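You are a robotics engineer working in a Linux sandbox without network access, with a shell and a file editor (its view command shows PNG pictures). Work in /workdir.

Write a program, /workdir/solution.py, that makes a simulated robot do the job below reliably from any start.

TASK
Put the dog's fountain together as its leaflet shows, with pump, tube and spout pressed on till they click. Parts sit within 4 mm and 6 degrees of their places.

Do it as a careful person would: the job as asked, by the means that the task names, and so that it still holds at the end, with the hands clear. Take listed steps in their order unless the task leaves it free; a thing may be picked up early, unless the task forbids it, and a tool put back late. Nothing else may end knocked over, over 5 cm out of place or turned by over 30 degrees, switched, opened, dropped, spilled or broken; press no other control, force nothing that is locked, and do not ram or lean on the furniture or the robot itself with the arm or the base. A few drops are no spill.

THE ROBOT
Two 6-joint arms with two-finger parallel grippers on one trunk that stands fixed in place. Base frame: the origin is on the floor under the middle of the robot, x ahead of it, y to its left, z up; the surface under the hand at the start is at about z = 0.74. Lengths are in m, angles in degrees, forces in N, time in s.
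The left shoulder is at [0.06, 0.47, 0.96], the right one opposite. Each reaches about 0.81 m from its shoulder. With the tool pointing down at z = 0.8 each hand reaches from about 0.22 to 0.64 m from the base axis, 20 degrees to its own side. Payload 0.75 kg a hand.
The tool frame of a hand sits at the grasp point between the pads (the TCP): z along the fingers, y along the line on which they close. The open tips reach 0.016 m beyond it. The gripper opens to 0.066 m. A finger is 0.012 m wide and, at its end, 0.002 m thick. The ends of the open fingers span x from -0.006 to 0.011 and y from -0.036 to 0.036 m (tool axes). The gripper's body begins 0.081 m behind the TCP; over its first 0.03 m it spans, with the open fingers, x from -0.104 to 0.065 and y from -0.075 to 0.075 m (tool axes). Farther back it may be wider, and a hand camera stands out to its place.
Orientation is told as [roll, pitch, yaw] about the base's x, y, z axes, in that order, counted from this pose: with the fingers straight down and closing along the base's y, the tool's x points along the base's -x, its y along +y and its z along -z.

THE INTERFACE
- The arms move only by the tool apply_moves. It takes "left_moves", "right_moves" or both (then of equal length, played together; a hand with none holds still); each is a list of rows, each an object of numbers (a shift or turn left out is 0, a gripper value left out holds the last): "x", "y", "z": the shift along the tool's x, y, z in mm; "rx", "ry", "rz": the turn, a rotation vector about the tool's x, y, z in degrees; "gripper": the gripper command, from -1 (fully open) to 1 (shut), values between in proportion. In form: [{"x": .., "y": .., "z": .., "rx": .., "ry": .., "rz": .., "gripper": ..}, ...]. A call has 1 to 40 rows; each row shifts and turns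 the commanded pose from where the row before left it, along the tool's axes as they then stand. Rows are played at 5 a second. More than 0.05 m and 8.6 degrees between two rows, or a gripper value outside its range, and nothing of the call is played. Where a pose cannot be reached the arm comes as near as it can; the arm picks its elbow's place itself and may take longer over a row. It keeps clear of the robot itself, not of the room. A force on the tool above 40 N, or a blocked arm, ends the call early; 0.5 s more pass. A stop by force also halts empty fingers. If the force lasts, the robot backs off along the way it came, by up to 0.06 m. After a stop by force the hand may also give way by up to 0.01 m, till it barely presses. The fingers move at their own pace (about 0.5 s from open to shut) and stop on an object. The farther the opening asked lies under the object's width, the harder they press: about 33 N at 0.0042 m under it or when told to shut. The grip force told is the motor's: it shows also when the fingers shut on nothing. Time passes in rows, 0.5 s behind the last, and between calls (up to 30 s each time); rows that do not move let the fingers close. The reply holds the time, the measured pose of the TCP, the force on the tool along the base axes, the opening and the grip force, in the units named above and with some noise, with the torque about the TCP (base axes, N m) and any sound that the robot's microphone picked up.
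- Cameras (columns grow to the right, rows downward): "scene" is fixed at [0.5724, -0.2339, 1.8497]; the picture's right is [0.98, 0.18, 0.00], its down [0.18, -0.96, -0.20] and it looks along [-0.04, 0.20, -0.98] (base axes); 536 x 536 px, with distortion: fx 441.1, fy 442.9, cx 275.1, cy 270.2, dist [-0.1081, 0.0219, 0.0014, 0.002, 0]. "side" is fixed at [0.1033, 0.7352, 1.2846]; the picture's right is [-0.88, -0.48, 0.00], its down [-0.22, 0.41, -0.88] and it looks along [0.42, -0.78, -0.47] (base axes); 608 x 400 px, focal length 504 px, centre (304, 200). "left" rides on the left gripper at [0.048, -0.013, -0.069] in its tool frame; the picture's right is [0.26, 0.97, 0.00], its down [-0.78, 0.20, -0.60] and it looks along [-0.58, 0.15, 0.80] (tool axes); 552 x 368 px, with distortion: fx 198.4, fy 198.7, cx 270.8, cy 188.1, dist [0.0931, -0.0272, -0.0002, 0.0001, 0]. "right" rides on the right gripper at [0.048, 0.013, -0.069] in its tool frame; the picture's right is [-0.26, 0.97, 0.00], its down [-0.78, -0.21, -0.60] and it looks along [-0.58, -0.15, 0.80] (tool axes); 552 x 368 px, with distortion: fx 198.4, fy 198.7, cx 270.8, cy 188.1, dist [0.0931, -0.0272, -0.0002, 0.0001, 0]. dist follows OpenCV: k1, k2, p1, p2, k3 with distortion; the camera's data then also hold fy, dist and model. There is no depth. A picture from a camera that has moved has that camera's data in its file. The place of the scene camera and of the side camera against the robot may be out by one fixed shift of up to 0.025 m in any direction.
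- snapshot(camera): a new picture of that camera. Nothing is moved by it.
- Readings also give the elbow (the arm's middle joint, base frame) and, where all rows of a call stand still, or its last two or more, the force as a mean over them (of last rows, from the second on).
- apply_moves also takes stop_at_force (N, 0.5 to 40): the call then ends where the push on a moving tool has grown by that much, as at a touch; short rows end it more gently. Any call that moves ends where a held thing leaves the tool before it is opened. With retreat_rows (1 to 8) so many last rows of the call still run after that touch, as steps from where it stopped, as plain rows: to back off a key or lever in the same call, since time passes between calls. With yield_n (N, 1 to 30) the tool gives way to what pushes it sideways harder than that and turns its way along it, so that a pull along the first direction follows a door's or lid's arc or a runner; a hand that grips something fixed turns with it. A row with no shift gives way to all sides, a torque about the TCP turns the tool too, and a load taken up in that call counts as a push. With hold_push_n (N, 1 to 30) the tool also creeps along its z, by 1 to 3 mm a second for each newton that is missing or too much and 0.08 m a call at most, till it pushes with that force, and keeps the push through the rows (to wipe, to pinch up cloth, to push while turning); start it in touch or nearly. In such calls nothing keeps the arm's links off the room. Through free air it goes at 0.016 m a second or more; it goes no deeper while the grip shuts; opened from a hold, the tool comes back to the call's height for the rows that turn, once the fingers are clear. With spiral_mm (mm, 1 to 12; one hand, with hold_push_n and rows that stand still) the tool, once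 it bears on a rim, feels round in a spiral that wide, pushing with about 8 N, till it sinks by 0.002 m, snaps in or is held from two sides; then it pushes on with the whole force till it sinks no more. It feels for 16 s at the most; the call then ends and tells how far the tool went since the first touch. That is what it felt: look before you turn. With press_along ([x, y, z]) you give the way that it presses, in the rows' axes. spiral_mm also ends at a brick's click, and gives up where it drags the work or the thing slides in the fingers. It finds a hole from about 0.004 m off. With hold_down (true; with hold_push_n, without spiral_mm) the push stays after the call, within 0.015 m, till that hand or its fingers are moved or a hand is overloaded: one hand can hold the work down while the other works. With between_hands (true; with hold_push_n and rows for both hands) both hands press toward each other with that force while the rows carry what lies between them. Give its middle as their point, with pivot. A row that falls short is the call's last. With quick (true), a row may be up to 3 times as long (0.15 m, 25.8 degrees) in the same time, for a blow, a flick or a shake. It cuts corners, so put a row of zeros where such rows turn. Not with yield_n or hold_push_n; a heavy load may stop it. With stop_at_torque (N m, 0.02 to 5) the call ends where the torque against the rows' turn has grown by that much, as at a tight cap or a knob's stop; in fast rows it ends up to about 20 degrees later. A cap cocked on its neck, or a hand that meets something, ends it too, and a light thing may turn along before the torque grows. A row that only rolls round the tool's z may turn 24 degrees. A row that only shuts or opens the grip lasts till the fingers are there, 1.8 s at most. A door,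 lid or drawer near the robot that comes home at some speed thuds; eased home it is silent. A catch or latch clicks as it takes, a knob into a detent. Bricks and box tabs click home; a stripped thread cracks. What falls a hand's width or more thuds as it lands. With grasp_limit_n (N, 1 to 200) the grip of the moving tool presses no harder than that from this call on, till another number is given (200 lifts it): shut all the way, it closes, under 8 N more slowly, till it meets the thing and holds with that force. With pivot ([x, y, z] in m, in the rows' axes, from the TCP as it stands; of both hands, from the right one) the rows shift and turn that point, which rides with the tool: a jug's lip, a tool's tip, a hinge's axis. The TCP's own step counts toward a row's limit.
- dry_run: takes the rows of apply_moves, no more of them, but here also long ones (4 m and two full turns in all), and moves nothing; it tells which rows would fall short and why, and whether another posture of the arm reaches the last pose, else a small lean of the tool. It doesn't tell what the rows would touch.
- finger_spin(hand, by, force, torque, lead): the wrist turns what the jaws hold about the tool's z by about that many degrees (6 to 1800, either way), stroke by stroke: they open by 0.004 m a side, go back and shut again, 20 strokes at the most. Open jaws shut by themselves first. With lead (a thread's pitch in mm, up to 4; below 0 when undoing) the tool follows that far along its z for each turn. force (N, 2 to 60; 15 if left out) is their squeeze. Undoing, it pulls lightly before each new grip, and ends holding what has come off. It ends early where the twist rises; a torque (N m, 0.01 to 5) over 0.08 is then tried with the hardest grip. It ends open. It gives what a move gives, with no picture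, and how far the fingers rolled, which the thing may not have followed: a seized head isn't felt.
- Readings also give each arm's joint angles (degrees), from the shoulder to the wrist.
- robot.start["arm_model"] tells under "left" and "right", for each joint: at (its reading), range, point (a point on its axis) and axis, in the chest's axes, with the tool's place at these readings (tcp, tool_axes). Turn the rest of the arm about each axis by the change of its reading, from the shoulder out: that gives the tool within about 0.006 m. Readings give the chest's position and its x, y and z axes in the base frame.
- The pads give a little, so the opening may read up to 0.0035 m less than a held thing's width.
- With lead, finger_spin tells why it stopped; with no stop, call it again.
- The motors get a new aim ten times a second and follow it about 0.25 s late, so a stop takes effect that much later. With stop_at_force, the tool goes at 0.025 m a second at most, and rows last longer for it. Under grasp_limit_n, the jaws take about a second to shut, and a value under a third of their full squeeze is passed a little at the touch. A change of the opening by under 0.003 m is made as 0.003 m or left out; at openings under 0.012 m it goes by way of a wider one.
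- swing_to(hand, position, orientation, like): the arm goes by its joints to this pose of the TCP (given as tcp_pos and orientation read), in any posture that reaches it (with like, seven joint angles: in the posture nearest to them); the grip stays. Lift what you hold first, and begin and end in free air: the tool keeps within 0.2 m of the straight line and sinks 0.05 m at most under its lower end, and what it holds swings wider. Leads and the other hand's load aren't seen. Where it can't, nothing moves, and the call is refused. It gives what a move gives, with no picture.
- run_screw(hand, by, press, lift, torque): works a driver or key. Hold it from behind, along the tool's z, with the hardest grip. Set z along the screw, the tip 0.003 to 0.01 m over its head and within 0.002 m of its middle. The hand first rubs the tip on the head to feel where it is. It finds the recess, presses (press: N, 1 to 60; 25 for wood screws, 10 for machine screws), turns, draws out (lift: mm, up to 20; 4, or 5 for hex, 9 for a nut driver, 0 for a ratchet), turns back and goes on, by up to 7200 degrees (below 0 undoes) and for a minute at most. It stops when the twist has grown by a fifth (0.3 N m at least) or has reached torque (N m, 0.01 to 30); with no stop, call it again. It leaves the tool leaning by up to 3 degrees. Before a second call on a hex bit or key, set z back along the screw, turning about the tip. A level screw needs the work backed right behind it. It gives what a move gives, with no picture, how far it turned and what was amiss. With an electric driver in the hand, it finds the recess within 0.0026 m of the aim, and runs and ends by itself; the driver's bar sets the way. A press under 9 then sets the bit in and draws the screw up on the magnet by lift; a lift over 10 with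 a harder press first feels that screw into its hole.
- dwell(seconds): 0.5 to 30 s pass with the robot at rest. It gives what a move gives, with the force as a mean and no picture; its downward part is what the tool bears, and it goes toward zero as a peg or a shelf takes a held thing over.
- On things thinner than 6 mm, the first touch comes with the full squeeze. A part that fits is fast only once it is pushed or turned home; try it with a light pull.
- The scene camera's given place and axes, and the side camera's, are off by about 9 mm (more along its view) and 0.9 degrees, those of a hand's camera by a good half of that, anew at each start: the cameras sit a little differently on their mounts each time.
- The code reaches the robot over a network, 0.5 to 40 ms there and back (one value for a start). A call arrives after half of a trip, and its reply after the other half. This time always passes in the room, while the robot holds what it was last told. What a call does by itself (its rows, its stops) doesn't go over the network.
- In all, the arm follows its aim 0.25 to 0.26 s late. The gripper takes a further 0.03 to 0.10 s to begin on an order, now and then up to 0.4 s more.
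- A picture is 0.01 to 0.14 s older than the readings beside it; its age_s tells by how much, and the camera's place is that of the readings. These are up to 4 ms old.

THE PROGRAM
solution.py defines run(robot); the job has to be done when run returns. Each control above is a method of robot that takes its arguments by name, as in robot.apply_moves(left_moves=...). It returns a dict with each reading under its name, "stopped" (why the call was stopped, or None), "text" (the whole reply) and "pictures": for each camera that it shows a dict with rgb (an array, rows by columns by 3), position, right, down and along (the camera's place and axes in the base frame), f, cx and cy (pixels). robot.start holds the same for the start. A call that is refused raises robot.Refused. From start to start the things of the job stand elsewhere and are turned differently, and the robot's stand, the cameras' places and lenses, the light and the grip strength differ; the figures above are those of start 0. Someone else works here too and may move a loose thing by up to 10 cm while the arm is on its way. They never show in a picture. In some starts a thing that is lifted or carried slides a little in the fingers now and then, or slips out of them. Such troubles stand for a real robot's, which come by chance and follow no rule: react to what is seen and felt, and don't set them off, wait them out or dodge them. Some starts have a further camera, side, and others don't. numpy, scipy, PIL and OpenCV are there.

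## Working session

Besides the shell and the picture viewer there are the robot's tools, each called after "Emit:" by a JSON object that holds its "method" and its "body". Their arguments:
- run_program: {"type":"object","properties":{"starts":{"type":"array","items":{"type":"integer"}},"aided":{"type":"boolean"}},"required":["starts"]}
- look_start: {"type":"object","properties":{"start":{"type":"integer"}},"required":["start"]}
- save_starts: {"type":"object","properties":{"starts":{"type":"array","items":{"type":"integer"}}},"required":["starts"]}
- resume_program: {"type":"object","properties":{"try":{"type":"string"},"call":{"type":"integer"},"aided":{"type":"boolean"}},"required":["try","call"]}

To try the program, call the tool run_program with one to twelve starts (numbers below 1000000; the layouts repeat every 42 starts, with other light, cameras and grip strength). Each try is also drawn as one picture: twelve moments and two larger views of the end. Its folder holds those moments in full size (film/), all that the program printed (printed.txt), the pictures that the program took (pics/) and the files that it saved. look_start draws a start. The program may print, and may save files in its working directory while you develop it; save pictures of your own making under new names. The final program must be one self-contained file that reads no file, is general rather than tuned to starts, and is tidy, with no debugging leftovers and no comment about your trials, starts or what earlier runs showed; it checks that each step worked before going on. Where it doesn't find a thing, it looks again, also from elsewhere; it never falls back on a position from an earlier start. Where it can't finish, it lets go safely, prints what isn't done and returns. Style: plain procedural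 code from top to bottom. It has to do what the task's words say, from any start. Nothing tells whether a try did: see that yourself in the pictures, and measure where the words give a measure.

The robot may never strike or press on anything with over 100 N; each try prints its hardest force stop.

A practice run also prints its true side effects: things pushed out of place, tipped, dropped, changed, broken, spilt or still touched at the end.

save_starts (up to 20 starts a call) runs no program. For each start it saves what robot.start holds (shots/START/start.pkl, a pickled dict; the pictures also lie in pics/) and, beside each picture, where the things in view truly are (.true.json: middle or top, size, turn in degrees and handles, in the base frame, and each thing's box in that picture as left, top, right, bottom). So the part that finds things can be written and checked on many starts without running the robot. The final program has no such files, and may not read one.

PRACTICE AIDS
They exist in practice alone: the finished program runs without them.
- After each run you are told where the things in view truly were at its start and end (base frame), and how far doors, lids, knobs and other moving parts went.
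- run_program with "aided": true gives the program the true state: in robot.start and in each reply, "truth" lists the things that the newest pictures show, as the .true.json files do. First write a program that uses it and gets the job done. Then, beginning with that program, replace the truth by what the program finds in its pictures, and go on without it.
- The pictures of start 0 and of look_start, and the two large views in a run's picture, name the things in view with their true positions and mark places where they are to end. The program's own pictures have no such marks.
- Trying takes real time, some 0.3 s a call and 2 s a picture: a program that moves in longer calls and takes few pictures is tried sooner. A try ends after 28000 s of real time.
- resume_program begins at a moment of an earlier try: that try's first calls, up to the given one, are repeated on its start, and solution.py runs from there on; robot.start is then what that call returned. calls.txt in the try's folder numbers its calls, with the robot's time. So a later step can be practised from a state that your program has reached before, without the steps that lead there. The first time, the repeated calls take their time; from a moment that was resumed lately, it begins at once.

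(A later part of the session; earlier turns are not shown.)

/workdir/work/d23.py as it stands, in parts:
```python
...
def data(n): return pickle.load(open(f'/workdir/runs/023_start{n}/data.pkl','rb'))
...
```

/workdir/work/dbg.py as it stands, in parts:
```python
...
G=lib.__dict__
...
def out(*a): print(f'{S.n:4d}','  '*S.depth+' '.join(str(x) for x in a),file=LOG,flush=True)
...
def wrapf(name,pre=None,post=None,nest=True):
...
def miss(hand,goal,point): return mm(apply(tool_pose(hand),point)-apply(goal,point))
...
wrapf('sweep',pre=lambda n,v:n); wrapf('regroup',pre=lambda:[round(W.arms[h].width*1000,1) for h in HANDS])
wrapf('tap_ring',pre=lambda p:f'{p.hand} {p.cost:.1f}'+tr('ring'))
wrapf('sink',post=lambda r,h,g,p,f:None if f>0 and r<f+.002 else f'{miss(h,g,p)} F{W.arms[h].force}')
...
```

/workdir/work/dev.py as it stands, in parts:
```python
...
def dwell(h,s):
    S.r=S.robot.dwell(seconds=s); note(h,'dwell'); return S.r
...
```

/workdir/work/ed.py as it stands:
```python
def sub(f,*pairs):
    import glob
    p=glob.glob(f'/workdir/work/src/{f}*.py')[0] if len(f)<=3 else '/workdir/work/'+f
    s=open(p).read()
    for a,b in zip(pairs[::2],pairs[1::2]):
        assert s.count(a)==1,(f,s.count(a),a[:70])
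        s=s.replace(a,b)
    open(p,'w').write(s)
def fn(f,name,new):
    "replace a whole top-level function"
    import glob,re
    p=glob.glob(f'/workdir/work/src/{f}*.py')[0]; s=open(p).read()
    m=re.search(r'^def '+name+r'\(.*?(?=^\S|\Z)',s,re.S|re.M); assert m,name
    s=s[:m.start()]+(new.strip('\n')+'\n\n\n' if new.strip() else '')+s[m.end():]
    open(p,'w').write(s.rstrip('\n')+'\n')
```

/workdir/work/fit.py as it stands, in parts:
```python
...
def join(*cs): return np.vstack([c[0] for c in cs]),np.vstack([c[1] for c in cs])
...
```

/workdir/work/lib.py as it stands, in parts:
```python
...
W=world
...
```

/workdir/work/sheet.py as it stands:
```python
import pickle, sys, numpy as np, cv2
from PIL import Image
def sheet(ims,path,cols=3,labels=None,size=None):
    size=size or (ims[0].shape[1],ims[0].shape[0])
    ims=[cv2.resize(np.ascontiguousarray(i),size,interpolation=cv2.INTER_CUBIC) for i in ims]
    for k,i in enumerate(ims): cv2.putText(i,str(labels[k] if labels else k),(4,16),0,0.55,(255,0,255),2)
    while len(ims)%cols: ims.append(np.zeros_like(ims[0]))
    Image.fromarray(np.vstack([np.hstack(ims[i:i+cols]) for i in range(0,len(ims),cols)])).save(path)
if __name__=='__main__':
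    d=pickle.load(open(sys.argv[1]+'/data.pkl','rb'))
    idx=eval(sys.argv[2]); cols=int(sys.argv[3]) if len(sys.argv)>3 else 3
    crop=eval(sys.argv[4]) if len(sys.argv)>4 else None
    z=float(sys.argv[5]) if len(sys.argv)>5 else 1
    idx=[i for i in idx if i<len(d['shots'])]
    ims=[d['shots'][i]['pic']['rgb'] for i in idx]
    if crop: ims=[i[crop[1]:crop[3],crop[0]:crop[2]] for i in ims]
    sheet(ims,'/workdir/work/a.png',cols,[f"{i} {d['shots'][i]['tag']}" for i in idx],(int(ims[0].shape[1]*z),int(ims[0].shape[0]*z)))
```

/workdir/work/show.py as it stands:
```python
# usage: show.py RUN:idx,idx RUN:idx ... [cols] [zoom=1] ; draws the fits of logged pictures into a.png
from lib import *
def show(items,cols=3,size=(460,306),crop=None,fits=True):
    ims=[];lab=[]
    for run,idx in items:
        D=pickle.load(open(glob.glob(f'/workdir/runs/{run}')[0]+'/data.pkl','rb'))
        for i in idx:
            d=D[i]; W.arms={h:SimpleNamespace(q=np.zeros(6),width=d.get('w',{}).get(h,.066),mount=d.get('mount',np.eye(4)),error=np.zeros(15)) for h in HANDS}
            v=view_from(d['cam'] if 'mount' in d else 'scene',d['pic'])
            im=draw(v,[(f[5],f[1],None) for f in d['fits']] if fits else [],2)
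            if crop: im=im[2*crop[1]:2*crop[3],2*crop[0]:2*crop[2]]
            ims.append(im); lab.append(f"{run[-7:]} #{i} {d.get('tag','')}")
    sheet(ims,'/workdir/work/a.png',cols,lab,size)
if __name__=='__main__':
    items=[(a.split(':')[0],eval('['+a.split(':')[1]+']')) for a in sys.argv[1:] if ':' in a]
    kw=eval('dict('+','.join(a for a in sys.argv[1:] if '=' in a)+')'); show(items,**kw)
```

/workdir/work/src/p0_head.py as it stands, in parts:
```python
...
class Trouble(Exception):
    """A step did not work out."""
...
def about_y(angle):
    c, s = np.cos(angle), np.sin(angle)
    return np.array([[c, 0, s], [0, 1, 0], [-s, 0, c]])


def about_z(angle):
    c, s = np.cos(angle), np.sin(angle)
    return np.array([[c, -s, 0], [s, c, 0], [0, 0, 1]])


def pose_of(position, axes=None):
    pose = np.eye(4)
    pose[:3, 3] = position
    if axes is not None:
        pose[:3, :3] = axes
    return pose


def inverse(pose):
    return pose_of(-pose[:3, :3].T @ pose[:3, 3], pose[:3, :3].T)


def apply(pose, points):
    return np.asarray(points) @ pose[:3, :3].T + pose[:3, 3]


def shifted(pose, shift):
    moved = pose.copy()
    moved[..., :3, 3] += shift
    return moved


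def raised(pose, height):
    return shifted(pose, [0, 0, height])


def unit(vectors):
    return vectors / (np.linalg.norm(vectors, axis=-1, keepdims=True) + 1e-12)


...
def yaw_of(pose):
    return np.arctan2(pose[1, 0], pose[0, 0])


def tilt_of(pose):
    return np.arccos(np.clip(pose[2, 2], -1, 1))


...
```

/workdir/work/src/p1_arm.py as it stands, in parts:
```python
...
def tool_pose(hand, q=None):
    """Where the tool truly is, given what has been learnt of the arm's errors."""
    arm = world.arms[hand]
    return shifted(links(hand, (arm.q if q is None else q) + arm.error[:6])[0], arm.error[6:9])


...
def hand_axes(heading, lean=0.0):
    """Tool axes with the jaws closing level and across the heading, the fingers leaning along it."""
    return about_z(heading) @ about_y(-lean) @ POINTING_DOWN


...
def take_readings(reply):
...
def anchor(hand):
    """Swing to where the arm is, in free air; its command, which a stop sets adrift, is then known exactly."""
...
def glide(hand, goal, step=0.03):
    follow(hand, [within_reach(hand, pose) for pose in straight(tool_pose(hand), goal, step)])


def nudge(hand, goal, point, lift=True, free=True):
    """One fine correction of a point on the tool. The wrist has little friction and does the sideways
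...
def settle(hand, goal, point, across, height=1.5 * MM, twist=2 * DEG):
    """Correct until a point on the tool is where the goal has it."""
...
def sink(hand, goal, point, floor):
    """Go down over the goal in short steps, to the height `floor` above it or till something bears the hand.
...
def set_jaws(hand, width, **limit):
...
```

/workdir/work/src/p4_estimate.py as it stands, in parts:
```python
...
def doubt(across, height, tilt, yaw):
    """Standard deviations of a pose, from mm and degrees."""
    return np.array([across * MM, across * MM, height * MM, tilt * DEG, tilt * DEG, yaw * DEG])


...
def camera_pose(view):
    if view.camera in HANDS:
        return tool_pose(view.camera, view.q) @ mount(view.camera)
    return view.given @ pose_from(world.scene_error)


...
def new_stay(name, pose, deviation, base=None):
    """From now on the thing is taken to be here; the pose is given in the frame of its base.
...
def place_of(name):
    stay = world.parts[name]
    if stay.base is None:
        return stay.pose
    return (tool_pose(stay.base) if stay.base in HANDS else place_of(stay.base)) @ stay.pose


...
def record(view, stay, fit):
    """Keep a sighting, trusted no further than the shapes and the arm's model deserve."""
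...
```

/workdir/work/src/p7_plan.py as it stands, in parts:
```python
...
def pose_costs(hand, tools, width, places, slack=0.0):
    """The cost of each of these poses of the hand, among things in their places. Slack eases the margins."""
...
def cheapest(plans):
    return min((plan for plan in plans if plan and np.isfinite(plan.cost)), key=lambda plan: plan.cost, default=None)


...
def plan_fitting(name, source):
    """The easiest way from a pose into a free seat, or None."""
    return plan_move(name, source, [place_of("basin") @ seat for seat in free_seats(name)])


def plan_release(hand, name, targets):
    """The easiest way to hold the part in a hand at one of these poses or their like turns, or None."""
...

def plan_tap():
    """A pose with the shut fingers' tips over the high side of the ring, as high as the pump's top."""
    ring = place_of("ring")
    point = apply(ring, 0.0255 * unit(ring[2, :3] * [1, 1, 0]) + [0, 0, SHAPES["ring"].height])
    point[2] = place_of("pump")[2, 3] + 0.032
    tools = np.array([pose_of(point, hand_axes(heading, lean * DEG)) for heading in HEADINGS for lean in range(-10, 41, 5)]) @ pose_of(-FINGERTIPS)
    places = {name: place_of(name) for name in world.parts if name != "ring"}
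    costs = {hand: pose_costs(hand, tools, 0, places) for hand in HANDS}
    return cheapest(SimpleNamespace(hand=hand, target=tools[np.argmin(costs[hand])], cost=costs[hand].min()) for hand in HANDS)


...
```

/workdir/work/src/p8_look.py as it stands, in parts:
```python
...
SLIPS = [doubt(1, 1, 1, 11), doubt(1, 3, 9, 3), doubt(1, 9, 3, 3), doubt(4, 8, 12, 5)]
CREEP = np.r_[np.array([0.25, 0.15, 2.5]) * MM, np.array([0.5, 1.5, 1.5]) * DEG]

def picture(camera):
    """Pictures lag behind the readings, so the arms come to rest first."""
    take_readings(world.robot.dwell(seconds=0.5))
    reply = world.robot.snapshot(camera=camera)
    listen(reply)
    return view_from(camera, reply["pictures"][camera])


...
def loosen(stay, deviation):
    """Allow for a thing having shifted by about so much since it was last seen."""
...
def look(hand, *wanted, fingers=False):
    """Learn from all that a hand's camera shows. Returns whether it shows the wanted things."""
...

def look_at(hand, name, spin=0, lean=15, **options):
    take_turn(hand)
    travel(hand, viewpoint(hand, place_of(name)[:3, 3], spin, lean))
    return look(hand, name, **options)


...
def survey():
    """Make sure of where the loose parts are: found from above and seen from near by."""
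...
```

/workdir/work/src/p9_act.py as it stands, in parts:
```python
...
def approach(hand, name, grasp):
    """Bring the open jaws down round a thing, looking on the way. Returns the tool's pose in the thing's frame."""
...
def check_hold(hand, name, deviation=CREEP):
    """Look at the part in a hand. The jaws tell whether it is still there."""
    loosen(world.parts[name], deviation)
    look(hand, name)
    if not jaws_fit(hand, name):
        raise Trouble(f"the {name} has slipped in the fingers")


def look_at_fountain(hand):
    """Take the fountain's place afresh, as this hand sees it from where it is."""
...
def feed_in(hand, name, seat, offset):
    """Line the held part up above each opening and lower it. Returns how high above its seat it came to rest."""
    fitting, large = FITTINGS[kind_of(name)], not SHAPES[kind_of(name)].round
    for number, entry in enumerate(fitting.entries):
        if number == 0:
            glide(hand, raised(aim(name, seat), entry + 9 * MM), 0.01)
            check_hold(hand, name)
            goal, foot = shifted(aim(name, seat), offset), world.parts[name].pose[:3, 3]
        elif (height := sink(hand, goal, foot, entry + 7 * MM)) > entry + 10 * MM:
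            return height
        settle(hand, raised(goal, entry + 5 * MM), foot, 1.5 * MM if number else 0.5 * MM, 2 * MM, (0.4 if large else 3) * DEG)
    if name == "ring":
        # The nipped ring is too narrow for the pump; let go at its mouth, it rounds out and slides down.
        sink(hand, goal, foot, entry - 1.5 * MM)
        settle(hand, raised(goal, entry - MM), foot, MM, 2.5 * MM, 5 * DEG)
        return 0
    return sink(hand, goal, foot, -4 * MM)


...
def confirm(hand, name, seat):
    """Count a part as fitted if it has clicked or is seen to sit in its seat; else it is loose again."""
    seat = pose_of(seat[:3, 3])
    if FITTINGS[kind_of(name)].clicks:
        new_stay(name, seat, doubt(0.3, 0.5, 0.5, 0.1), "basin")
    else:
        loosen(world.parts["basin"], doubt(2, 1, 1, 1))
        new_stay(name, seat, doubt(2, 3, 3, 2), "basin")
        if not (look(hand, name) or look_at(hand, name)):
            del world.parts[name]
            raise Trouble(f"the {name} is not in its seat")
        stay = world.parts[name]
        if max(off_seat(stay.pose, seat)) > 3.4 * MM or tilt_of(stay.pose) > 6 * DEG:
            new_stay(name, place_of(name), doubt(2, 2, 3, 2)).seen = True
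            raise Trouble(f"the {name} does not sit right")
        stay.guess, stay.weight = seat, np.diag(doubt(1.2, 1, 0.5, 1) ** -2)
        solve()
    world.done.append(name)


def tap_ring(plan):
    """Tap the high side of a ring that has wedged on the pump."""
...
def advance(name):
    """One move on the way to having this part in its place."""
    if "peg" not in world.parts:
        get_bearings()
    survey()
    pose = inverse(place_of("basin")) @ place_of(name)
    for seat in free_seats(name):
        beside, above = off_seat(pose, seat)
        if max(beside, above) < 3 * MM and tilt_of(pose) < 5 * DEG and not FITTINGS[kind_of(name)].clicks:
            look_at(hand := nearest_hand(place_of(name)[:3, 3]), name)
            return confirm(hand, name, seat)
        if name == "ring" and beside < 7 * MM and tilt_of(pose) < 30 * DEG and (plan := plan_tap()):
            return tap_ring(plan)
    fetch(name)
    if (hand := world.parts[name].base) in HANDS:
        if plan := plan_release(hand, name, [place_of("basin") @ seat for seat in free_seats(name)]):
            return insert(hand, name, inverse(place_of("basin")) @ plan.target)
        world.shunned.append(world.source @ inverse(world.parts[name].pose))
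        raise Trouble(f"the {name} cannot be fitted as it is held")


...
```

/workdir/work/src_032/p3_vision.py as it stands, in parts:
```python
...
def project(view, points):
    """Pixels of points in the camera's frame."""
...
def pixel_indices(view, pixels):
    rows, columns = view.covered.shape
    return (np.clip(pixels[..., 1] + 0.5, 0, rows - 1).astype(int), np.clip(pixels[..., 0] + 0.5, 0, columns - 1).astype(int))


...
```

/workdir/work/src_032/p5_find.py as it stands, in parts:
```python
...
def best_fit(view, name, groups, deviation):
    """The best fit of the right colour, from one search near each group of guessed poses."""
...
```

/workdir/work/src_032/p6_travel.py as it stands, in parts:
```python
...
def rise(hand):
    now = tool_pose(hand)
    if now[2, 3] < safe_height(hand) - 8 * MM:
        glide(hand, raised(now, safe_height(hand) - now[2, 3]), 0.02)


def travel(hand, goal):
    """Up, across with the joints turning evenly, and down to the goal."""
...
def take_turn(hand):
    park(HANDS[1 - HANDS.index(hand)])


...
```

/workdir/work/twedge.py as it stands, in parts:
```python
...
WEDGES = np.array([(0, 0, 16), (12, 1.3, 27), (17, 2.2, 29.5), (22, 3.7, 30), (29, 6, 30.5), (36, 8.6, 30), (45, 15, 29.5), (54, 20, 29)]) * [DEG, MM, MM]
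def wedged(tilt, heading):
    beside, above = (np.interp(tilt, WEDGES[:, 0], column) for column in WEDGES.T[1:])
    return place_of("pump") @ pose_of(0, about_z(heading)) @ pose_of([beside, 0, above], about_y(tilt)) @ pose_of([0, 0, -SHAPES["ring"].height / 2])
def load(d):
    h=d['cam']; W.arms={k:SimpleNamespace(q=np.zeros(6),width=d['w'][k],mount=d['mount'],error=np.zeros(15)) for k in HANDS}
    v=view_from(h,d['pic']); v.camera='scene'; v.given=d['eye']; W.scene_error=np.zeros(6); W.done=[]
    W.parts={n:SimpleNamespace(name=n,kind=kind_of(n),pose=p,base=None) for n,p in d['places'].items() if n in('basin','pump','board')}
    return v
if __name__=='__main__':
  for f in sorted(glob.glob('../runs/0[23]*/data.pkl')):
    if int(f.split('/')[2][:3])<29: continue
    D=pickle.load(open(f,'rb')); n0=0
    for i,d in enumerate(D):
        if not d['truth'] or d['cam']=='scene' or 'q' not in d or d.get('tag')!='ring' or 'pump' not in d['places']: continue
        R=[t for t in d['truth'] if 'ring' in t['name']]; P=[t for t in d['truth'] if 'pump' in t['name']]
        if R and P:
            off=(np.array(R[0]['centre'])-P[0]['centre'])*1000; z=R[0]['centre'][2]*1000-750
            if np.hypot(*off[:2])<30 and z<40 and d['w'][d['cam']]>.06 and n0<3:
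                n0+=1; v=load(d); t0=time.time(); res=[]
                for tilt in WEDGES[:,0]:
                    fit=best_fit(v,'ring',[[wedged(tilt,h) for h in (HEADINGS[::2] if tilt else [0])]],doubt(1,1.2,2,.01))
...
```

```bash
cd /workdir/work; python3 - <<'E'
from ed import *
fn('p7','plan_tap','''
def plan_stroke():
    """Poses of the shut fingers that stroke the high side of a wedged ring outward and down, the way it goes on."""
    ring = place_of("ring")
    tilt, heading = tilt_of(ring), np.arctan2(ring[1, 2], ring[0, 2])
    way = [apply(wedged(angle, heading), [-0.023, 0, 0.019]) for angle in np.arange(tilt + 3 * DEG, 10 * DEG, -4 * DEG)]
    way += [apply(place_of("pump"), about_z(heading) @ [-0.0235, 0, height]) for height in (0.037, 0.033)]
    tools = np.array([pose_of(way[-1], hand_axes(heading, lean * DEG)) for heading in HEADINGS for lean in range(-10, 41, 5)]) @ pose_of(-FINGERTIPS)
    places = {name: place_of(name) for name in world.parts if name != "ring"}
    costs = {hand: pose_costs(hand, tools, 0, places) for hand in HANDS}
    return cheapest(SimpleNamespace(hand=hand, poses=[shifted(tools[np.argmin(costs[hand])], point - way[-1]) for point in way],
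                                    cost=costs[hand].min()) for hand in HANDS)
''')
fn('p9','tap_ring','''
def stroke_ring(plan):
    """Ease a ring that has wedged on the pump down with the shut fingers."""
    hand = plan.hand
    take_turn(hand)
    set_jaws(hand, 0, grasp_limit_n=200)
    travel(hand, raised(plan.poses[0], 0.025))
    settle(hand, raised(plan.poses[0], 0.012), FINGERTIPS, 1.2 * MM, 3 * MM, 5 * DEG)
    for pose in plan.poses:
        nudge(hand, pose, FINGERTIPS, free=False)
    glide(hand, raised(tool_pose(hand), 0.055), 0.01)
    set_jaws(hand, OPEN)
    confirm(hand, "ring", FITTINGS["ring"].seats[0])
''')
sub('p9','''        if name == "ring" and beside < 7 * MM and tilt_of(pose) < 30 * DEG and (plan := plan_tap()):
            return tap_ring(plan)''','''        if name == "ring" and beside < 0.025 and tilt_of(pose) < 60 * DEG and (plan := plan_stroke()):
            return stroke_ring(plan)''',
'''        loosen(world.parts["basin"], doubt(2, 1, 1, 1))
        new_stay(name, seat, doubt(2, 3, 3, 2), "basin")
''','''        loosen(world.parts["basin"], doubt(2, 1, 1, 1))
        if name == "ring" and look_for_wedge(hand):
            raise Trouble("the ring has wedged on the pump")
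        new_stay(name, seat, doubt(2, 3, 3, 2), "basin")
''')
sub('p8','''def look_at(hand''','''def wedged(tilt, heading):
    """The pose of the ring if it has caught on the pump, leaning toward a heading."""
    beside, above = (np.interp(tilt, WEDGES[:, 0], column) for column in WEDGES.T[1:])
    return place_of("pump") @ pose_of(0, about_z(heading - yaw_of(place_of("pump")))) @ pose_of([beside, 0, above], about_y(tilt)) @ pose_of([0, 0, -0.011])


def look_for_wedge(hand):
    """Whether the ring is seen to have caught on the pump; if so, its place is taken from the picture."""
    world.parts.pop("ring", None)
    look(hand)
    view = picture(hand)
    groups = [[wedged(tilt, heading) for heading in (HEADINGS[::2] if tilt else [0])] for tilt in WEDGES[:, 0]]
    fit = best_fit(view, "ring", groups, doubt(1, 1.2, 2, 0.01))
    if fit and fit.share > 0.55 and tilt_of(pose := camera_pose(view) @ fit.pose) > 8 * DEG:
        record(view, new_stay("ring", pose, doubt(2, 2, 3, 2)), fit)
        world.parts["ring"].seen = True
    return "ring" in world.parts


def look_at(hand''',
'''CREEP = np''','''# A ring that has caught on the pump: its tilt, and how far its middle is then beside and above the pump's foot.
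WEDGES = np.array([(0, 0, 16), (12, 1.3, 27), (17, 2.2, 29.5), (22, 3.7, 30), (29, 6, 30.5), (36, 8.6, 30), (45, 15, 29.5), (54, 20, 29)]) * [DEG, MM, MM]
CREEP = np''')
sub('dbg.py',"wrapf('tap_ring',","wrapf('stroke_ring',")
E
cat > hook.py <<'E'
# ring experiments
class Done(BaseException): pass
RNG=np.random.default_rng(int(os.getcwd().split('start')[1]))
def T(): return [t for t in S.truth if 'ring' in t['name']][0]
def st():
    t=T(); p=[t for t in S.truth if 'pump' in t['name']][0]; o=(np.array(t['centre'])-p['centre'])*1000
    return f"o{np.hypot(*o[:2]):.0f}z{t['centre'][2]*1000-750:.0f}t{t['tilt']:.0f}"
def seated(): return T()['centre'][2]<.774 and T()['tilt']<4
def ring_trials(name):
    plan=plan_fitting('ring',place_of('ring'))
    hand=plan.hand; grasp=plan.grasp; seat=FITTINGS['ring'].seats[0]; arm=W.arms[hand]
    for trial,(mode,off) in enumerate(MODES):
        L=[mode,off]
        try:
            approach(hand,'ring',grasp)
            set_jaws(hand,.050,grasp_limit_n=1.5); L.append(f'{arm.width*1000:.1f}')
            o=W.robot.dwell(seconds=2); take_readings(o); L.append(f'{arm.width*1000:.1f}/{o[hand+"_grip_force"]}')
            held=inverse(tool_pose(hand))@place_of(name); held=shifted(held,[0,-apply(held,[0,0,.015])[1],0])
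            new_stay(name,held,CREEP,hand)
            glide(hand,raised(tool_pose(hand),0.035),0.005); rise(hand); check_hold(hand,name,np.r_[np.array([0.6, 0.4, 2.5]) * MM, np.array([1.5, 3, 3]) * DEG])
            s=inverse(place_of('basin'))@plan_release(hand,name,[place_of('basin')@seat]).target
            travel(hand,raised(aim(name,s),0.06)); look_at_fountain(hand)
            offset=about_z(RNG.uniform(0,7))@[off*MM,0,0]
            feed_in(hand,name,s,offset); L+=['mouth',st()]
            goal,foot=shifted(aim(name,s),offset),W.parts[name].pose[:3,3]
            if mode=='B':
                set_jaws(hand,arm.width+3.2*MM); L.append(st()); take_readings(W.robot.dwell(seconds=1)); L+=[f'w{arm.width*1000:.1f}',st()]
                sink(hand,goal,foot,.014); L+=['down',st()]
            if mode!='C': set_jaws(hand,.0585); take_readings(W.robot.dwell(seconds=1))
            set_jaws(hand,OPEN); L+=['open',st()]
            glide(hand,raised(tool_pose(hand),.05),.01)
            grasp=inverse(place_of('basin')@seat)@goal
            for k in range(4):
                if not look_for_wedge(hand): break
                L.append(f'| see{tilt_of(place_of("ring"))/DEG:.0f}')
                p=plan_stroke(); h=p.hand
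                take_turn(h); set_jaws(h,0,grasp_limit_n=200); travel(h,raised(p.poses[0],.025)); settle(h,raised(p.poses[0],.012),FINGERTIPS,1.2*MM,3*MM,5*DEG)
                up=unit(place_of('ring')[:3,2]*[1,1,0]); L.append(f'jaw{np.arccos(abs(up@p.poses[0][:3,1]))/DEG:.0f}')
                for pose in p.poses: nudge(h,pose,FINGERTIPS,free=False); L.append(f"{T()['tilt']:.0f}")
                L.append(str(miss(h,p.poses[-1],FINGERTIPS)))
                glide(h,raised(tool_pose(h),.055),.01); set_jaws(h,OPEN); L.append(st())
                if h!=hand: new_stay(name,place_of('basin')@seat,doubt(1,1,1,1)); look_at(hand,name)
        finally: out('@@',*L)
        if not seated(): break
        new_stay(name,place_of('basin')@seat,doubt(1,1,1,1))
    raise Trouble('end')
MODES=[('A',0),('B',0),('C',0),('A',2.5),('B',0),('A',0),('B',0),('C',0),('A',5),('B',0),('A',2.5),('A',8)]
_a=G['advance']
def a2(n):
    if n!='ring': return _a(n)
    survey()
    if not plan_fitting('ring',place_of('ring')): return _a(n)
    try: ring_trials(n)
    except Trouble as t: out('@@ >>',t)
    raise Done()
G['advance']=a2
_b=G['build']
def b2():
    try: _b()
    except Done: pass
G['build']=b2
E
python3 -c "import lib"
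```

```text
(no output)
```

Emit:
{"method": "run_program", "body": {"starts": [6,15], "aided": true}}

```text
start 6: the program ran to its end; ended at 218 s after 172 calls; force stops 0; side effects: fountain foam is still touched; picture: runs/035_start6/film.png
truly, at the start (base frame, m): fountain basin middle [0.603, -0.22, 0.787], turned -171.0 degrees; foam ring middle [0.406, -0.562, 0.761], turned 131.0 degrees; filter tray middle [0.567, 0.004, 0.762], turned -153.0 degrees; carbon filter middle [0.36, 0.054, 0.757], turned -53.0 degrees; carbon filter middle [0.336, -0.057, 0.757], turned -44.0 degrees; drinking plate middle [0.571, -0.529, 0.762], turned 108.0 degrees; water pump middle [0.34, -0.176, 0.77], turned 115.0 degrees; riser tube middle [0.369, -0.364, 0.788], turned -89.0 degrees; spout cap middle [0.326, -0.306, 0.763], turned 180.0 degrees; beige work board middle [0.469, -0.278, 0.749], turned -89.0 degrees
truly, at the end (base frame, m): fountain basin middle [0.603, -0.22, 0.787], turned -171.0 degrees; foam ring middle [0.603, -0.22, 0.776], turned 155.0 degrees; filter tray middle [0.567, 0.004, 0.762], turned -153.0 degrees; carbon filter middle [0.36, 0.054, 0.757], turned -53.0 degrees; carbon filter middle [0.336, -0.057, 0.757], turned -44.0 degrees; drinking plate middle [0.571, -0.529, 0.762], turned 108.0 degrees; water pump middle [0.603, -0.22, 0.776], turned 84.0 degrees; riser tube middle [0.369, -0.364, 0.788], turned -89.0 degrees; spout cap middle [0.326, -0.306, 0.763], turned 180.0 degrees; beige work board middle [0.469, -0.278, 0.749], turned -89.0 degrees; dog fountain leaflet middle [0.845, -0.3, 0.873], turned -88.0 degrees; folded blue shorts middle [0.462, 0.445, 0.764], turned -89.0 degrees;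 folded grey shorts middle [0.454, 0.442, 0.748], turned -91.0 degrees

start 15: the program ran to its end; ended at 322 s after 270 calls; force stops 0; side effects: none; picture: runs/035_start15/film.png
truly, at the start (base frame, m): fountain basin middle [0.55, 0.106, 0.787], turned -104.0 degrees; foam ring middle [0.33, 0.038, 0.761], turned -103.0 degrees; filter tray middle [0.523, 0.326, 0.762], turned 171.0 degrees; carbon filter middle [0.355, 0.375, 0.757], turned -93.0 degrees; carbon filter middle [0.304, 0.281, 0.757], turned 36.0 degrees; drinking plate middle [0.525, -0.172, 0.762], turned -29.0 degrees; water pump middle [0.323, 0.155, 0.77], turned -89.0 degrees; riser tube middle [0.325, -0.02, 0.788], turned -89.0 degrees; spout cap middle [0.318, -0.227, 0.763], turned 80.0 degrees; beige work board middle [0.424, 0.066, 0.749], turned -89.0 degrees
truly, at the end (base frame, m): fountain basin middle [0.55, 0.106, 0.787], turned -104.0 degrees; foam ring middle [0.554, 0.111, 0.786], turned -43.0 degrees; filter tray middle [0.523, 0.326, 0.762], turned 171.0 degrees; carbon filter middle [0.355, 0.375, 0.757], turned -93.0 degrees; carbon filter middle [0.304, 0.281, 0.757], turned 36.0 degrees; drinking plate middle [0.525, -0.172, 0.762], turned -29.0 degrees; water pump middle [0.55, 0.106, 0.776], turned -73.0 degrees; riser tube middle [0.325, -0.02, 0.788], turned -89.0 degrees; spout cap middle [0.318, -0.227, 0.763], turned 80.0 degrees; beige work board middle [0.424, 0.066, 0.749], turned -89.0 degrees; dog fountain leaflet middle [0.782, 0.001, 0.873], turned -93.0 degrees
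```

```bash
cd /workdir/runs; for d in 035*; do echo $d; grep -E '@@|!!|Error' $d/log.txt | cut -c1-230; tail -1 $d/log.txt; done
```

```text
035_start15
 132 @@ A 0 55.1 50.2/0.6 mouth o1z45t4 open o1z22t0
 154 !! stopped in row 3 (left hand): the held thing left the tool; the comman w 0.05 0.0659 t=201.4  T[-6.3 12.9] z4 t44
 270 @@ B 0 53.5 53.5/3.2 mouth o15z35t45 o15z35t45 w52.9 o15z35t45 down o15z35t43 open o14z35t44 | see42 jaw68 44 44 44 44 44 44 44 44 44 44 43 [ 0.1 -2.1  2. ] o14z35t43 | see44 jaw76 43 42 43 43 42 43 43 43 43 43 43 44 [-0.9 -0
 270 @@ >> end
 270 end t=322 real=344 cpu=26
035_start6
 130 @@ A 0 50.7 50.3/1.0 mouth o0z47t1 open o0z22t0
 172 !! stopped in row 2 (right hand): the held thing left the tool; the comma w 0.0659 0.0514 t=218.4  T[0. 0.] z13 t3
 172 @@ B 0 53.3 52.2/3.3 mouth o0z45t2 o1z35t9 w53.6 o1z35t9
 172 @@ >> the right arm stopped in row 2 (right hand): the held thing left the tool; the commanded pose is now the measured one
 172 end t=218 real=239 cpu=18
```

```bash
cd /workdir/work; grep '@@ B' ../runs/035_start15/log.txt | tr '|' '\n'; python3 - <<'E'
from lib import *
P=pickle.load(open('../runs/035_start15/plays.pkl','rb'))
for p in P:
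    if p['by']=='nudge' and p['up']=='ring_trials' and p['n']<205: print(p['n'],p['miss']*1000,(p['q1']-p['q0'])/DEG,p['F'])
D=pickle.load(open('../runs/035_start15/data.pkl','rb'));print([(i,d['n']) for i,d in enumerate(D) if d['n']>150])
E
python3 show.py 035_start15:28,29,30,32 cols=2 size=552,368
```

```text
 270 @@ B 0 53.5 53.5/3.2 mouth o15z35t45 o15z35t45 w52.9 o15z35t45 down o15z35t43 open o14z35t44 
 see42 jaw68 44 44 44 44 44 44 44 44 44 44 43 [ 0.1 -2.1  2. ] o14z35t43 
 see44 jaw76 43 42 43 43 42 43 43 43 43 43 43 44 [-0.9 -0.2  2.1] o14z35t44 
 see44 jaw76 41 42 42 42 42 42 42 42 42 42 43 43 [ 0.8 -1.1  3. ] o14z35t43 
 see43 jaw2 43 37 30 25 24 23 21 16 28 29 29 [-4.2 -9.8 10.2] o6z36t29
189 [  0.5  -0.8 -13.1] [-0.1  1.  -0.1  0.1 -0.8  0.3] [-6.3  6.   3.2]
190 [-3.  -1.4 -4.3] [-0.   0.1 -0.  -1.   0.   0.4] [ 2.2 -3.   3.5]
191 [-4.2 -1.6 -3.2] [-0.   0.  -0.  -1.2  0.2  0.1] [-3.1  2.2  2.8]
192 [-3.6 -0.8 -2.6] [ 0.   0.1  0.1 -0.8  0.3  0.3] [ 3.3 -2.6  4.5]
193 [-2.8 -1.7 -0.6] [-0.  -0.6  0.4 -1.2 -0.2  0.4] [ 8.2 -6.8 -3.1]
194 [-2.1 -0.1 -4.9] [-0.   0.1  0.4 -0.4 -0.3 -0.1] [ 0.8 -1.7  3. ]
195 [-2.4 -1.1 -3.1] [ 0.   0.2  0.1 -0.8 -0.1  0.4] [ 1.1 -0.8  2.1]
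196 [-2.  -1.  -2.2] [ 0.   0.2  0.3 -0.7  0.1  0.1] [-8.6  7.9  1. ]
197 [ 0.1 -2.  -1.7] [-0.   0.2  0.2 -0.4 -0.5 -0. ] [-5.1  5.2  1.9]
198 [ 24.6 -12.3  -2.4] [-0.   0.7  0.3  2.8 -7.8 -2.4] [-7.3  7.2  2.5]
199 [ 1.9  0.4 -4.9] [-0.   0.4  0.   0.4 -1.  -0.7] [ 2.7 -1.6  3.5]
[(27, 157), (28, 162), (29, 165), (30, 182), (31, 184), (32, 204), (33, 206), (34, 228), (35, 230), (36, 250), (37, 252)]Traceback (most recent call last):
  File "/workdir/work/show.py", line 16, in <module>
    kw=eval('dict('+','.join(a for a in sys.argv[1:] if '=' in a)+')'); show(items,**kw)
  File "<string>", line 1
    dict(cols=2,size=552,368)
                            ^
SyntaxError: positional argument follows keyword argument
```

View /workdir/work/a.png

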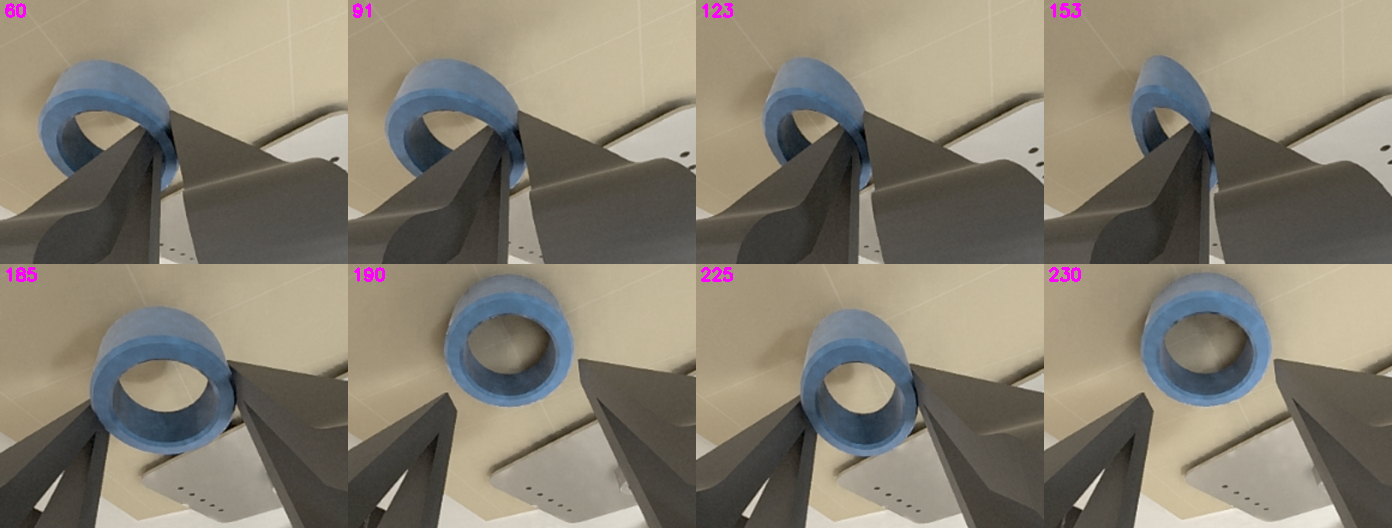

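```bash
cd /workdir/work; python3 - <<'E'
from ed import *
fn('p7','plan_stroke','''
def plan_stroke():
    """Poses of the shut fingers that draw the high side of a wedged ring outward from within, till it is level."""
    ring, way = place_of("ring"), []
    heading = np.arctan2(ring[1, 2], ring[0, 2])
    for tilt in np.linspace(tilt_of(ring) + 9 * DEG, 0, int(tilt_of(ring) / (5 * DEG)) + 4):
        way.append(apply(wedged(tilt, heading), [-0.0215, 0, 0.022]) + about_z(heading) @ [4.5 * MM, 0, -7 * MM])
    tools = np.array([pose_of(way[-1], hand_axes(heading, lean * DEG)) for heading in HEADINGS for lean in range(-10, 41, 5)]) @ pose_of(-FINGERTIPS)
    places = {name: place_of(name) for name in world.parts if name not in ("ring", "pump")}
    costs = {hand: pose_costs(hand, tools, 0, places) for hand in HANDS}
    return cheapest(SimpleNamespace(hand=hand, poses=[shifted(tools[np.argmin(costs[hand])], point - way[-1]) for point in way],
                                    cost=costs[hand].min()) for hand in HANDS)
''')
sub('p8','[(0, 0, 16), (12, 1.3, 27)','[(0, 0, 28), (12, 1.3, 28)',
'''    groups = [[wedged(tilt, heading) for heading in (HEADINGS[::2] if tilt else [0])] for tilt in WEDGES[:, 0]]
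    fit = best_fit(view, "ring", groups, ''','''    groups = [[wedged(tilt, heading) for heading in HEADINGS[::2]] for tilt in WEDGES[1:, 0]]
    fit = best_fit(view, "ring", groups + [[place_of("basin") @ FITTINGS["ring"].seats[0]]], ''')
s=open('hook.py').read()
a=s.index("        try:\n            approach"); b=s.index("            for k in range(4):")
body=s[a:b].replace("        try:\n","",1)
body=''.join('    '+l+'\n' for l in body.splitlines()[:-2])
s=s[:a]+"        try:\n            try:\n"+body+"""                grasp=inverse(place_of('basin')@seat)@goal
            except Trouble as t: L.append('TROUBLE '+str(t)[-30:]); set_jaws(hand,OPEN); L.append(st())
            W.parts.pop('ring'); glide(hand,raised(tool_pose(hand),.05),.01)
            if arm.adrift: anchor(hand)
"""+s[b:]
s=s.replace("set_jaws(hand,arm.width+3.2*MM)","set_jaws(hand,.0545)")
s=s.replace("[('A',0),('B',0),('C',0),('A',2.5),","[('B',0),('A',2.5),('C',0),('A',0),")
open('hook.py','w').write(s)
E
sed -n 12,45p hook.py | cut -c1-120
```

```text
    for trial,(mode,off) in enumerate(MODES):
        L=[mode,off]
        try:
            try:
                approach(hand,'ring',grasp)
                set_jaws(hand,.050,grasp_limit_n=1.5); L.append(f'{arm.width*1000:.1f}')
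                o=W.robot.dwell(seconds=2); take_readings(o); L.append(f'{arm.width*1000:.1f}/{o[hand+"_grip_force"]}')
                held=inverse(tool_pose(hand))@place_of(name); held=shifted(held,[0,-apply(held,[0,0,.015])[1],0])
                new_stay(name,held,CREEP,hand)
                glide(hand,raised(tool_pose(hand),0.035),0.005); rise(hand); check_hold(hand,name,np.r_[np.array([0.6, 0
                s=inverse(place_of('basin'))@plan_release(hand,name,[place_of('basin')@seat]).target
                travel(hand,raised(aim(name,s),0.06)); look_at_fountain(hand)
                offset=about_z(RNG.uniform(0,7))@[off*MM,0,0]
                feed_in(hand,name,s,offset); L+=['mouth',st()]
                goal,foot=shifted(aim(name,s),offset),W.parts[name].pose[:3,3]
                if mode=='B':
                    set_jaws(hand,.0545); L.append(st()); take_readings(W.robot.dwell(seconds=1)); L+=[f'w{arm.width*100
                    sink(hand,goal,foot,.014); L+=['down',st()]
                if mode!='C': set_jaws(hand,.0585); take_readings(W.robot.dwell(seconds=1))
                set_jaws(hand,OPEN); L+=['open',st()]
                grasp=inverse(place_of('basin')@seat)@goal
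            except Trouble as t: L.append('TROUBLE '+str(t)[-30:]); set_jaws(hand,OPEN); L.append(st())
            W.parts.pop('ring'); glide(hand,raised(tool_pose(hand),.05),.01)
            if arm.adrift: anchor(hand)
            for k in range(4):
                if not look_for_wedge(hand): break
                L.append(f'| see{tilt_of(place_of("ring"))/DEG:.0f}')
                p=plan_stroke(); h=p.hand
                take_turn(h); set_jaws(h,0,grasp_limit_n=200); travel(h,raised(p.poses[0],.025)); settle(h,raised(p.pose
                up=unit(place_of('ring')[:3,2]*[1,1,0]); L.append(f'jaw{np.arccos(abs(up@p.poses[0][:3,1]))/DEG:.0f}')
                for pose in p.poses: nudge(h,pose,FINGERTIPS,free=False); L.append(f"{T()['tilt']:.0f}")
                L.append(str(miss(h,p.poses[-1],FINGERTIPS)))
                glide(h,raised(tool_pose(h),.055),.01); set_jaws(h,OPEN); L.append(st())
                if h!=hand: new_stay(name,place_of('basin')@seat,doubt(1,1,1,1)); look_at(hand,name)
```

Emit:
{"method": "run_program", "body": {"starts": [6,15], "aided": true}}

```text
start 6: the program ran to its end; ended at 265 s after 224 calls; force stops 0; side effects: none; picture: runs/036_start6/film.png
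truly, at the start (base frame, m): fountain basin middle [0.603, -0.22, 0.787], turned -171.0 degrees; foam ring middle [0.406, -0.562, 0.761], turned 131.0 degrees; filter tray middle [0.567, 0.004, 0.762], turned -153.0 degrees; carbon filter middle [0.36, 0.054, 0.757], turned -53.0 degrees; carbon filter middle [0.336, -0.057, 0.757], turned -44.0 degrees; drinking plate middle [0.571, -0.529, 0.762], turned 108.0 degrees; water pump middle [0.34, -0.176, 0.77], turned 115.0 degrees; riser tube middle [0.369, -0.364, 0.788], turned -89.0 degrees; spout cap middle [0.326, -0.306, 0.763], turned 180.0 degrees; beige work board middle [0.469, -0.278, 0.749], turned -89.0 degrees
truly, at the end (base frame, m): fountain basin middle [0.612, -0.217, 0.787], turned -172.0 degrees; foam ring middle [0.61, -0.218, 0.784], turned 157.0 degrees; filter tray middle [0.567, 0.004, 0.762], turned -153.0 degrees; carbon filter middle [0.36, 0.054, 0.757], turned -53.0 degrees; carbon filter middle [0.336, -0.057, 0.757], turned -44.0 degrees; drinking plate middle [0.571, -0.529, 0.762], turned 108.0 degrees; water pump middle [0.612, -0.217, 0.776], turned 87.0 degrees; riser tube middle [0.37, -0.364, 0.788], turned -89.0 degrees; spout cap middle [0.326, -0.306, 0.763], turned 180.0 degrees; beige work board middle [0.469, -0.278, 0.749], turned -89.0 degrees; dog fountain leaflet middle [0.845, -0.3, 0.873], turned -88.0 degrees; folded blue shorts middle [0.462, 0.445, 0.764], turned -89.0 degrees; folded grey shorts middle [0.454, 0.442, 0.748], turned -91.0 degrees

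start 15: the program ran to its end; ended at 374 s after 328 calls; force stops 0; side effects: none; picture: runs/036_start15/film.png
truly, at the start (base frame, m): fountain basin middle [0.55, 0.106, 0.787], turned -104.0 degrees; foam ring middle [0.33, 0.038, 0.761], turned -103.0 degrees; filter tray middle [0.523, 0.326, 0.762], turned 171.0 degrees; carbon filter middle [0.355, 0.375, 0.757], turned -93.0 degrees; carbon filter middle [0.304, 0.281, 0.757], turned 36.0 degrees; drinking plate middle [0.525, -0.172, 0.762], turned -29.0 degrees; water pump middle [0.323, 0.155, 0.77], turned -89.0 degrees; riser tube middle [0.325, -0.02, 0.788], turned -89.0 degrees; spout cap middle [0.318, -0.227, 0.763], turned 80.0 degrees; beige work board middle [0.424, 0.066, 0.749], turned -89.0 degrees
truly, at the end (base frame, m): fountain basin middle [0.55, 0.106, 0.787], turned -104.0 degrees; foam ring middle [0.55, 0.106, 0.772], turned -76.0 degrees; filter tray middle [0.523, 0.326, 0.762], turned 171.0 degrees; carbon filter middle [0.355, 0.375, 0.757], turned -93.0 degrees; carbon filter middle [0.304, 0.281, 0.757], turned 36.0 degrees; drinking plate middle [0.525, -0.172, 0.762], turned -29.0 degrees; water pump middle [0.55, 0.106, 0.776], turned -82.0 degrees; riser tube middle [0.325, -0.02, 0.788], turned -89.0 degrees; spout cap middle [0.318, -0.227, 0.763], turned 80.0 degrees; beige work board middle [0.424, 0.066, 0.749], turned -89.0 degrees; dog fountain leaflet middle [0.782, 0.001, 0.873], turned -93.0 degrees
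```

```bash
cd /workdir/runs; for d in 036*; do echo $d; grep -E '@@|Error' $d/log.txt | cut -c8-400; tail -1 $d/log.txt; done
```

```text
036_start15
 B 0 53.7 50.2/1.3 mouth o1z46t1 o3z43t6 w54.3 o2z43t6 down o1z30t7 open o0z22t0
 A 2.5 54.0 54.0/2.1 mouth o3z37t20 open o3z37t20 | see19 jaw19 20 19 19 15 14 12 12 [ 1.3 -1.8  1.9] o1z32t12 | see11 jaw44 12 12 12 12 0 0 [ 1.3 -0.5  1. ] o0z22t0
 C 0 TROUBLE the ring is not where it was o0z22t0
 A 0 TROUBLE the ring is not where it was o0z22t0
 B 0 TROUBLE the ring is not where it was o0z22t0
 A 0 TROUBLE the ring is not where it was o0z22t0
 B 0 TROUBLE the ring is not where it was o0z22t0
 C 0 TROUBLE the ring is not where it was o0z22t0
 A 5 TROUBLE the ring is not where it was o0z22t0
 B 0 TROUBLE the ring is not where it was o0z22t0
 A 2.5 TROUBLE the ring is not where it was o0z22t0
 A 8 TROUBLE the ring is not where it was o0z22t0
 >> end
 328 end t=374 real=348 cpu=42
036_start6
 B 0 53.3 48.8/1.2 mouth o0z45t2 o0z22t0 w54.8 o0z22t0 down o1z20t0 open o1z22t0
 A 2.5 53.3 51.8/3.5 mouth o8z36t35 open o8z36t35 | see34 jaw18 35 33 30 29 23 20 18 15 14 13 [-0.9  0.  -0.7] o2z35t13 | see16 jaw57 13 13 13 13 11 13 12 [-3.4  1.7  9.3] o2z34t13
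 >> end
 224 end t=265 real=255 cpu=20
```

```bash
cd /workdir/work; grep -A8 '@@ A 2.5' ../runs/036_start15/log.txt | cut -c1-160 | sed -n 2,4p; python3 - <<'E'
from ed import *
fn('p7','plan_stroke','''
def plan_stroke():
    """Poses of the shut fingers that draw the high side of a wedged ring outward from within, till it is level."""
    ring = place_of("ring")
    frame = pose_of(place_of("pump")[:3, 3], about_z(np.arctan2(-ring[1, 2], -ring[0, 2])))
    edge = apply(inverse(frame), apply(ring, 0.0215 * unit(ring[2, :3] * [1, 1, 0]) + [0, 0, 0.022])) / MM
    over_nipple = [(x, 0, 43 + (11 - x) / 3) for x in np.arange(11, edge[0] - 11, -4)[::-1]]
    way = apply(frame, MM * np.array(over_nipple + [(11.5, 0, 36), (15, 0, 35), (18.5, 0, 34.5), (22, 0, 34), (22, 0, 34)]))
    tools = np.array([pose_of(way[-1], hand_axes(yaw_of(frame) + heading * DEG, lean * DEG))
                      for heading in (-100, -90, -80, 80, 90, 100) for lean in range(-30, 31, 5)]) @ pose_of(-FINGERTIPS)
    tools = np.concatenate([pose_of(way[-1], frame[:3, :3] @ about_y(lean * DEG) @ frame[:3, :3].T) @ shifted(tools, -way[-1]) for lean in (-20, -10, 0, 10, 20)])
    places = {name: place_of(name) for name in world.parts if name not in ("ring", "pump")}
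    costs = {hand: pose_costs(hand, tools, 0, places) + (tools[:, :3, 2] @ frame[:3, 0] / 0.2) ** 2 for hand in HANDS}
    return cheapest(SimpleNamespace(hand=hand, poses=[shifted(tools[np.argmin(costs[hand])], point - way[-1]) for point in way],
                                    cost=costs[hand].min()) for hand in HANDS)
''')
sub('p9','''        sink(hand, goal, foot, entry - 1.5 * MM)
        settle(hand, raised(goal, entry - MM), foot, MM, 2.5 * MM, 5 * DEG)
        return 0
''','''        sink(hand, goal, foot, entry - 1.5 * MM)
        settle(hand, raised(goal, entry - MM), foot, MM, 2.5 * MM, 5 * DEG)
        return 0
''')
sub('hook.py',"set_jaws(hand,.0545); L","set_jaws(hand,.0545,grasp_limit_n=200); L",
"sink(hand,goal,foot,.014); L+=['down',st()]","""for hh,tw in ((19,8),(14,-8),(9,8),(6,0)): nudge(hand,pose_of(apply(goal,foot)+[0,0,hh*MM],about_z(tw*DEG)@goal[:3,:3])@pose_of(-foot),foot,free=False); L.append(st())""",
"        new_stay(name,place_of('basin')@seat,doubt(1,1,1,1))\n    raise","        new_stay(name,place_of('basin')@seat,doubt(1,1,1,1)).seen=True\n    raise")
E
python3 - <<'E'
from lib import *
vars(W).update(pickle.load(open(sorted(glob.glob('../runs/033_start17/ck_181.pkl'))[0],'rb')))
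for t in (12,22,36,54):
    r=[]
    for h in range(0,360,45):
        new_stay('ring',wedged(t*DEG,h*DEG),doubt(1,1,1,1)); p=plan_stroke(); r.append(p and (p.hand[0],round(p.cost,1),len(p.poses)))
    print(t,str(r).replace('np.float64',''))
E
```

```text
 223 look #36 l MISSING  ba ring:0.77/51/2[ 0.6 -0.9  0.6] pu T[0. 0.] z11 t0
 227 look #37 l ok  ba pl pu
 229 @@ C 0 TROUBLE the ring is not where it was o0z22t0
12 [('r', (0.3), 7), ('r', (0.5), 7), ('r', (0.1), 7), ('r', (0.1), 7), ('r', (0.8), 7), ('r', (1.5), 7), ('r', (0.4), 7), ('r', (0.1), 7)]
22 [('r', (0.3), 8), ('r', (0.5), 8), ('r', (0.1), 8), ('r', (0.1), 8), ('r', (0.8), 8), ('r', (1.5), 8), ('r', (0.4), 8), ('r', (0.1), 8)]
36 [('r', (0.3), 10), ('r', (0.5), 10), ('r', (0.1), 10), ('r', (0.1), 10), ('r', (0.8), 10), ('r', (1.5), 10), ('r', (0.4), 10), ('r', (0.1), 10)]
54 [('r', (0.3), 15), ('r', (0.5), 15), ('r', (0.1), 15), ('r', (0.1), 15), ('r', (0.8), 15), ('r', (1.5), 15), ('r', (0.4), 15), ('r', (0.1), 15)]
```

```bash
cd /workdir/work; python3 - <<'E'
from twedge import *
D=pickle.load(open('../runs/036_start15/data.pkl','rb'))
for i in (26,36,39):
    d=D[i]; v=load(d)
    for f in d['fits']:
        if f[0]=='ring':
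            where=pixel_indices(v,project(v,apply(f[1],SHAPES['ring'].flesh))); r,g,b=np.median(v.rgb[where][~v.covered[where]],axis=0)/v.white
            print(i,d['tag'],v.white,'%.2f %.2f'%((r+g+b)/3,(b-r)/(b+r)))
E
python3 show.py 036_start15:26,36 cols=2
```

```text
26 ring [240.5 237.4 232.3] 0.36 0.36
36 ring [251.2 246.1 237.7] 0.32 0.14
39 ring [240.1 234.2 224.1] 0.30 0.13
```

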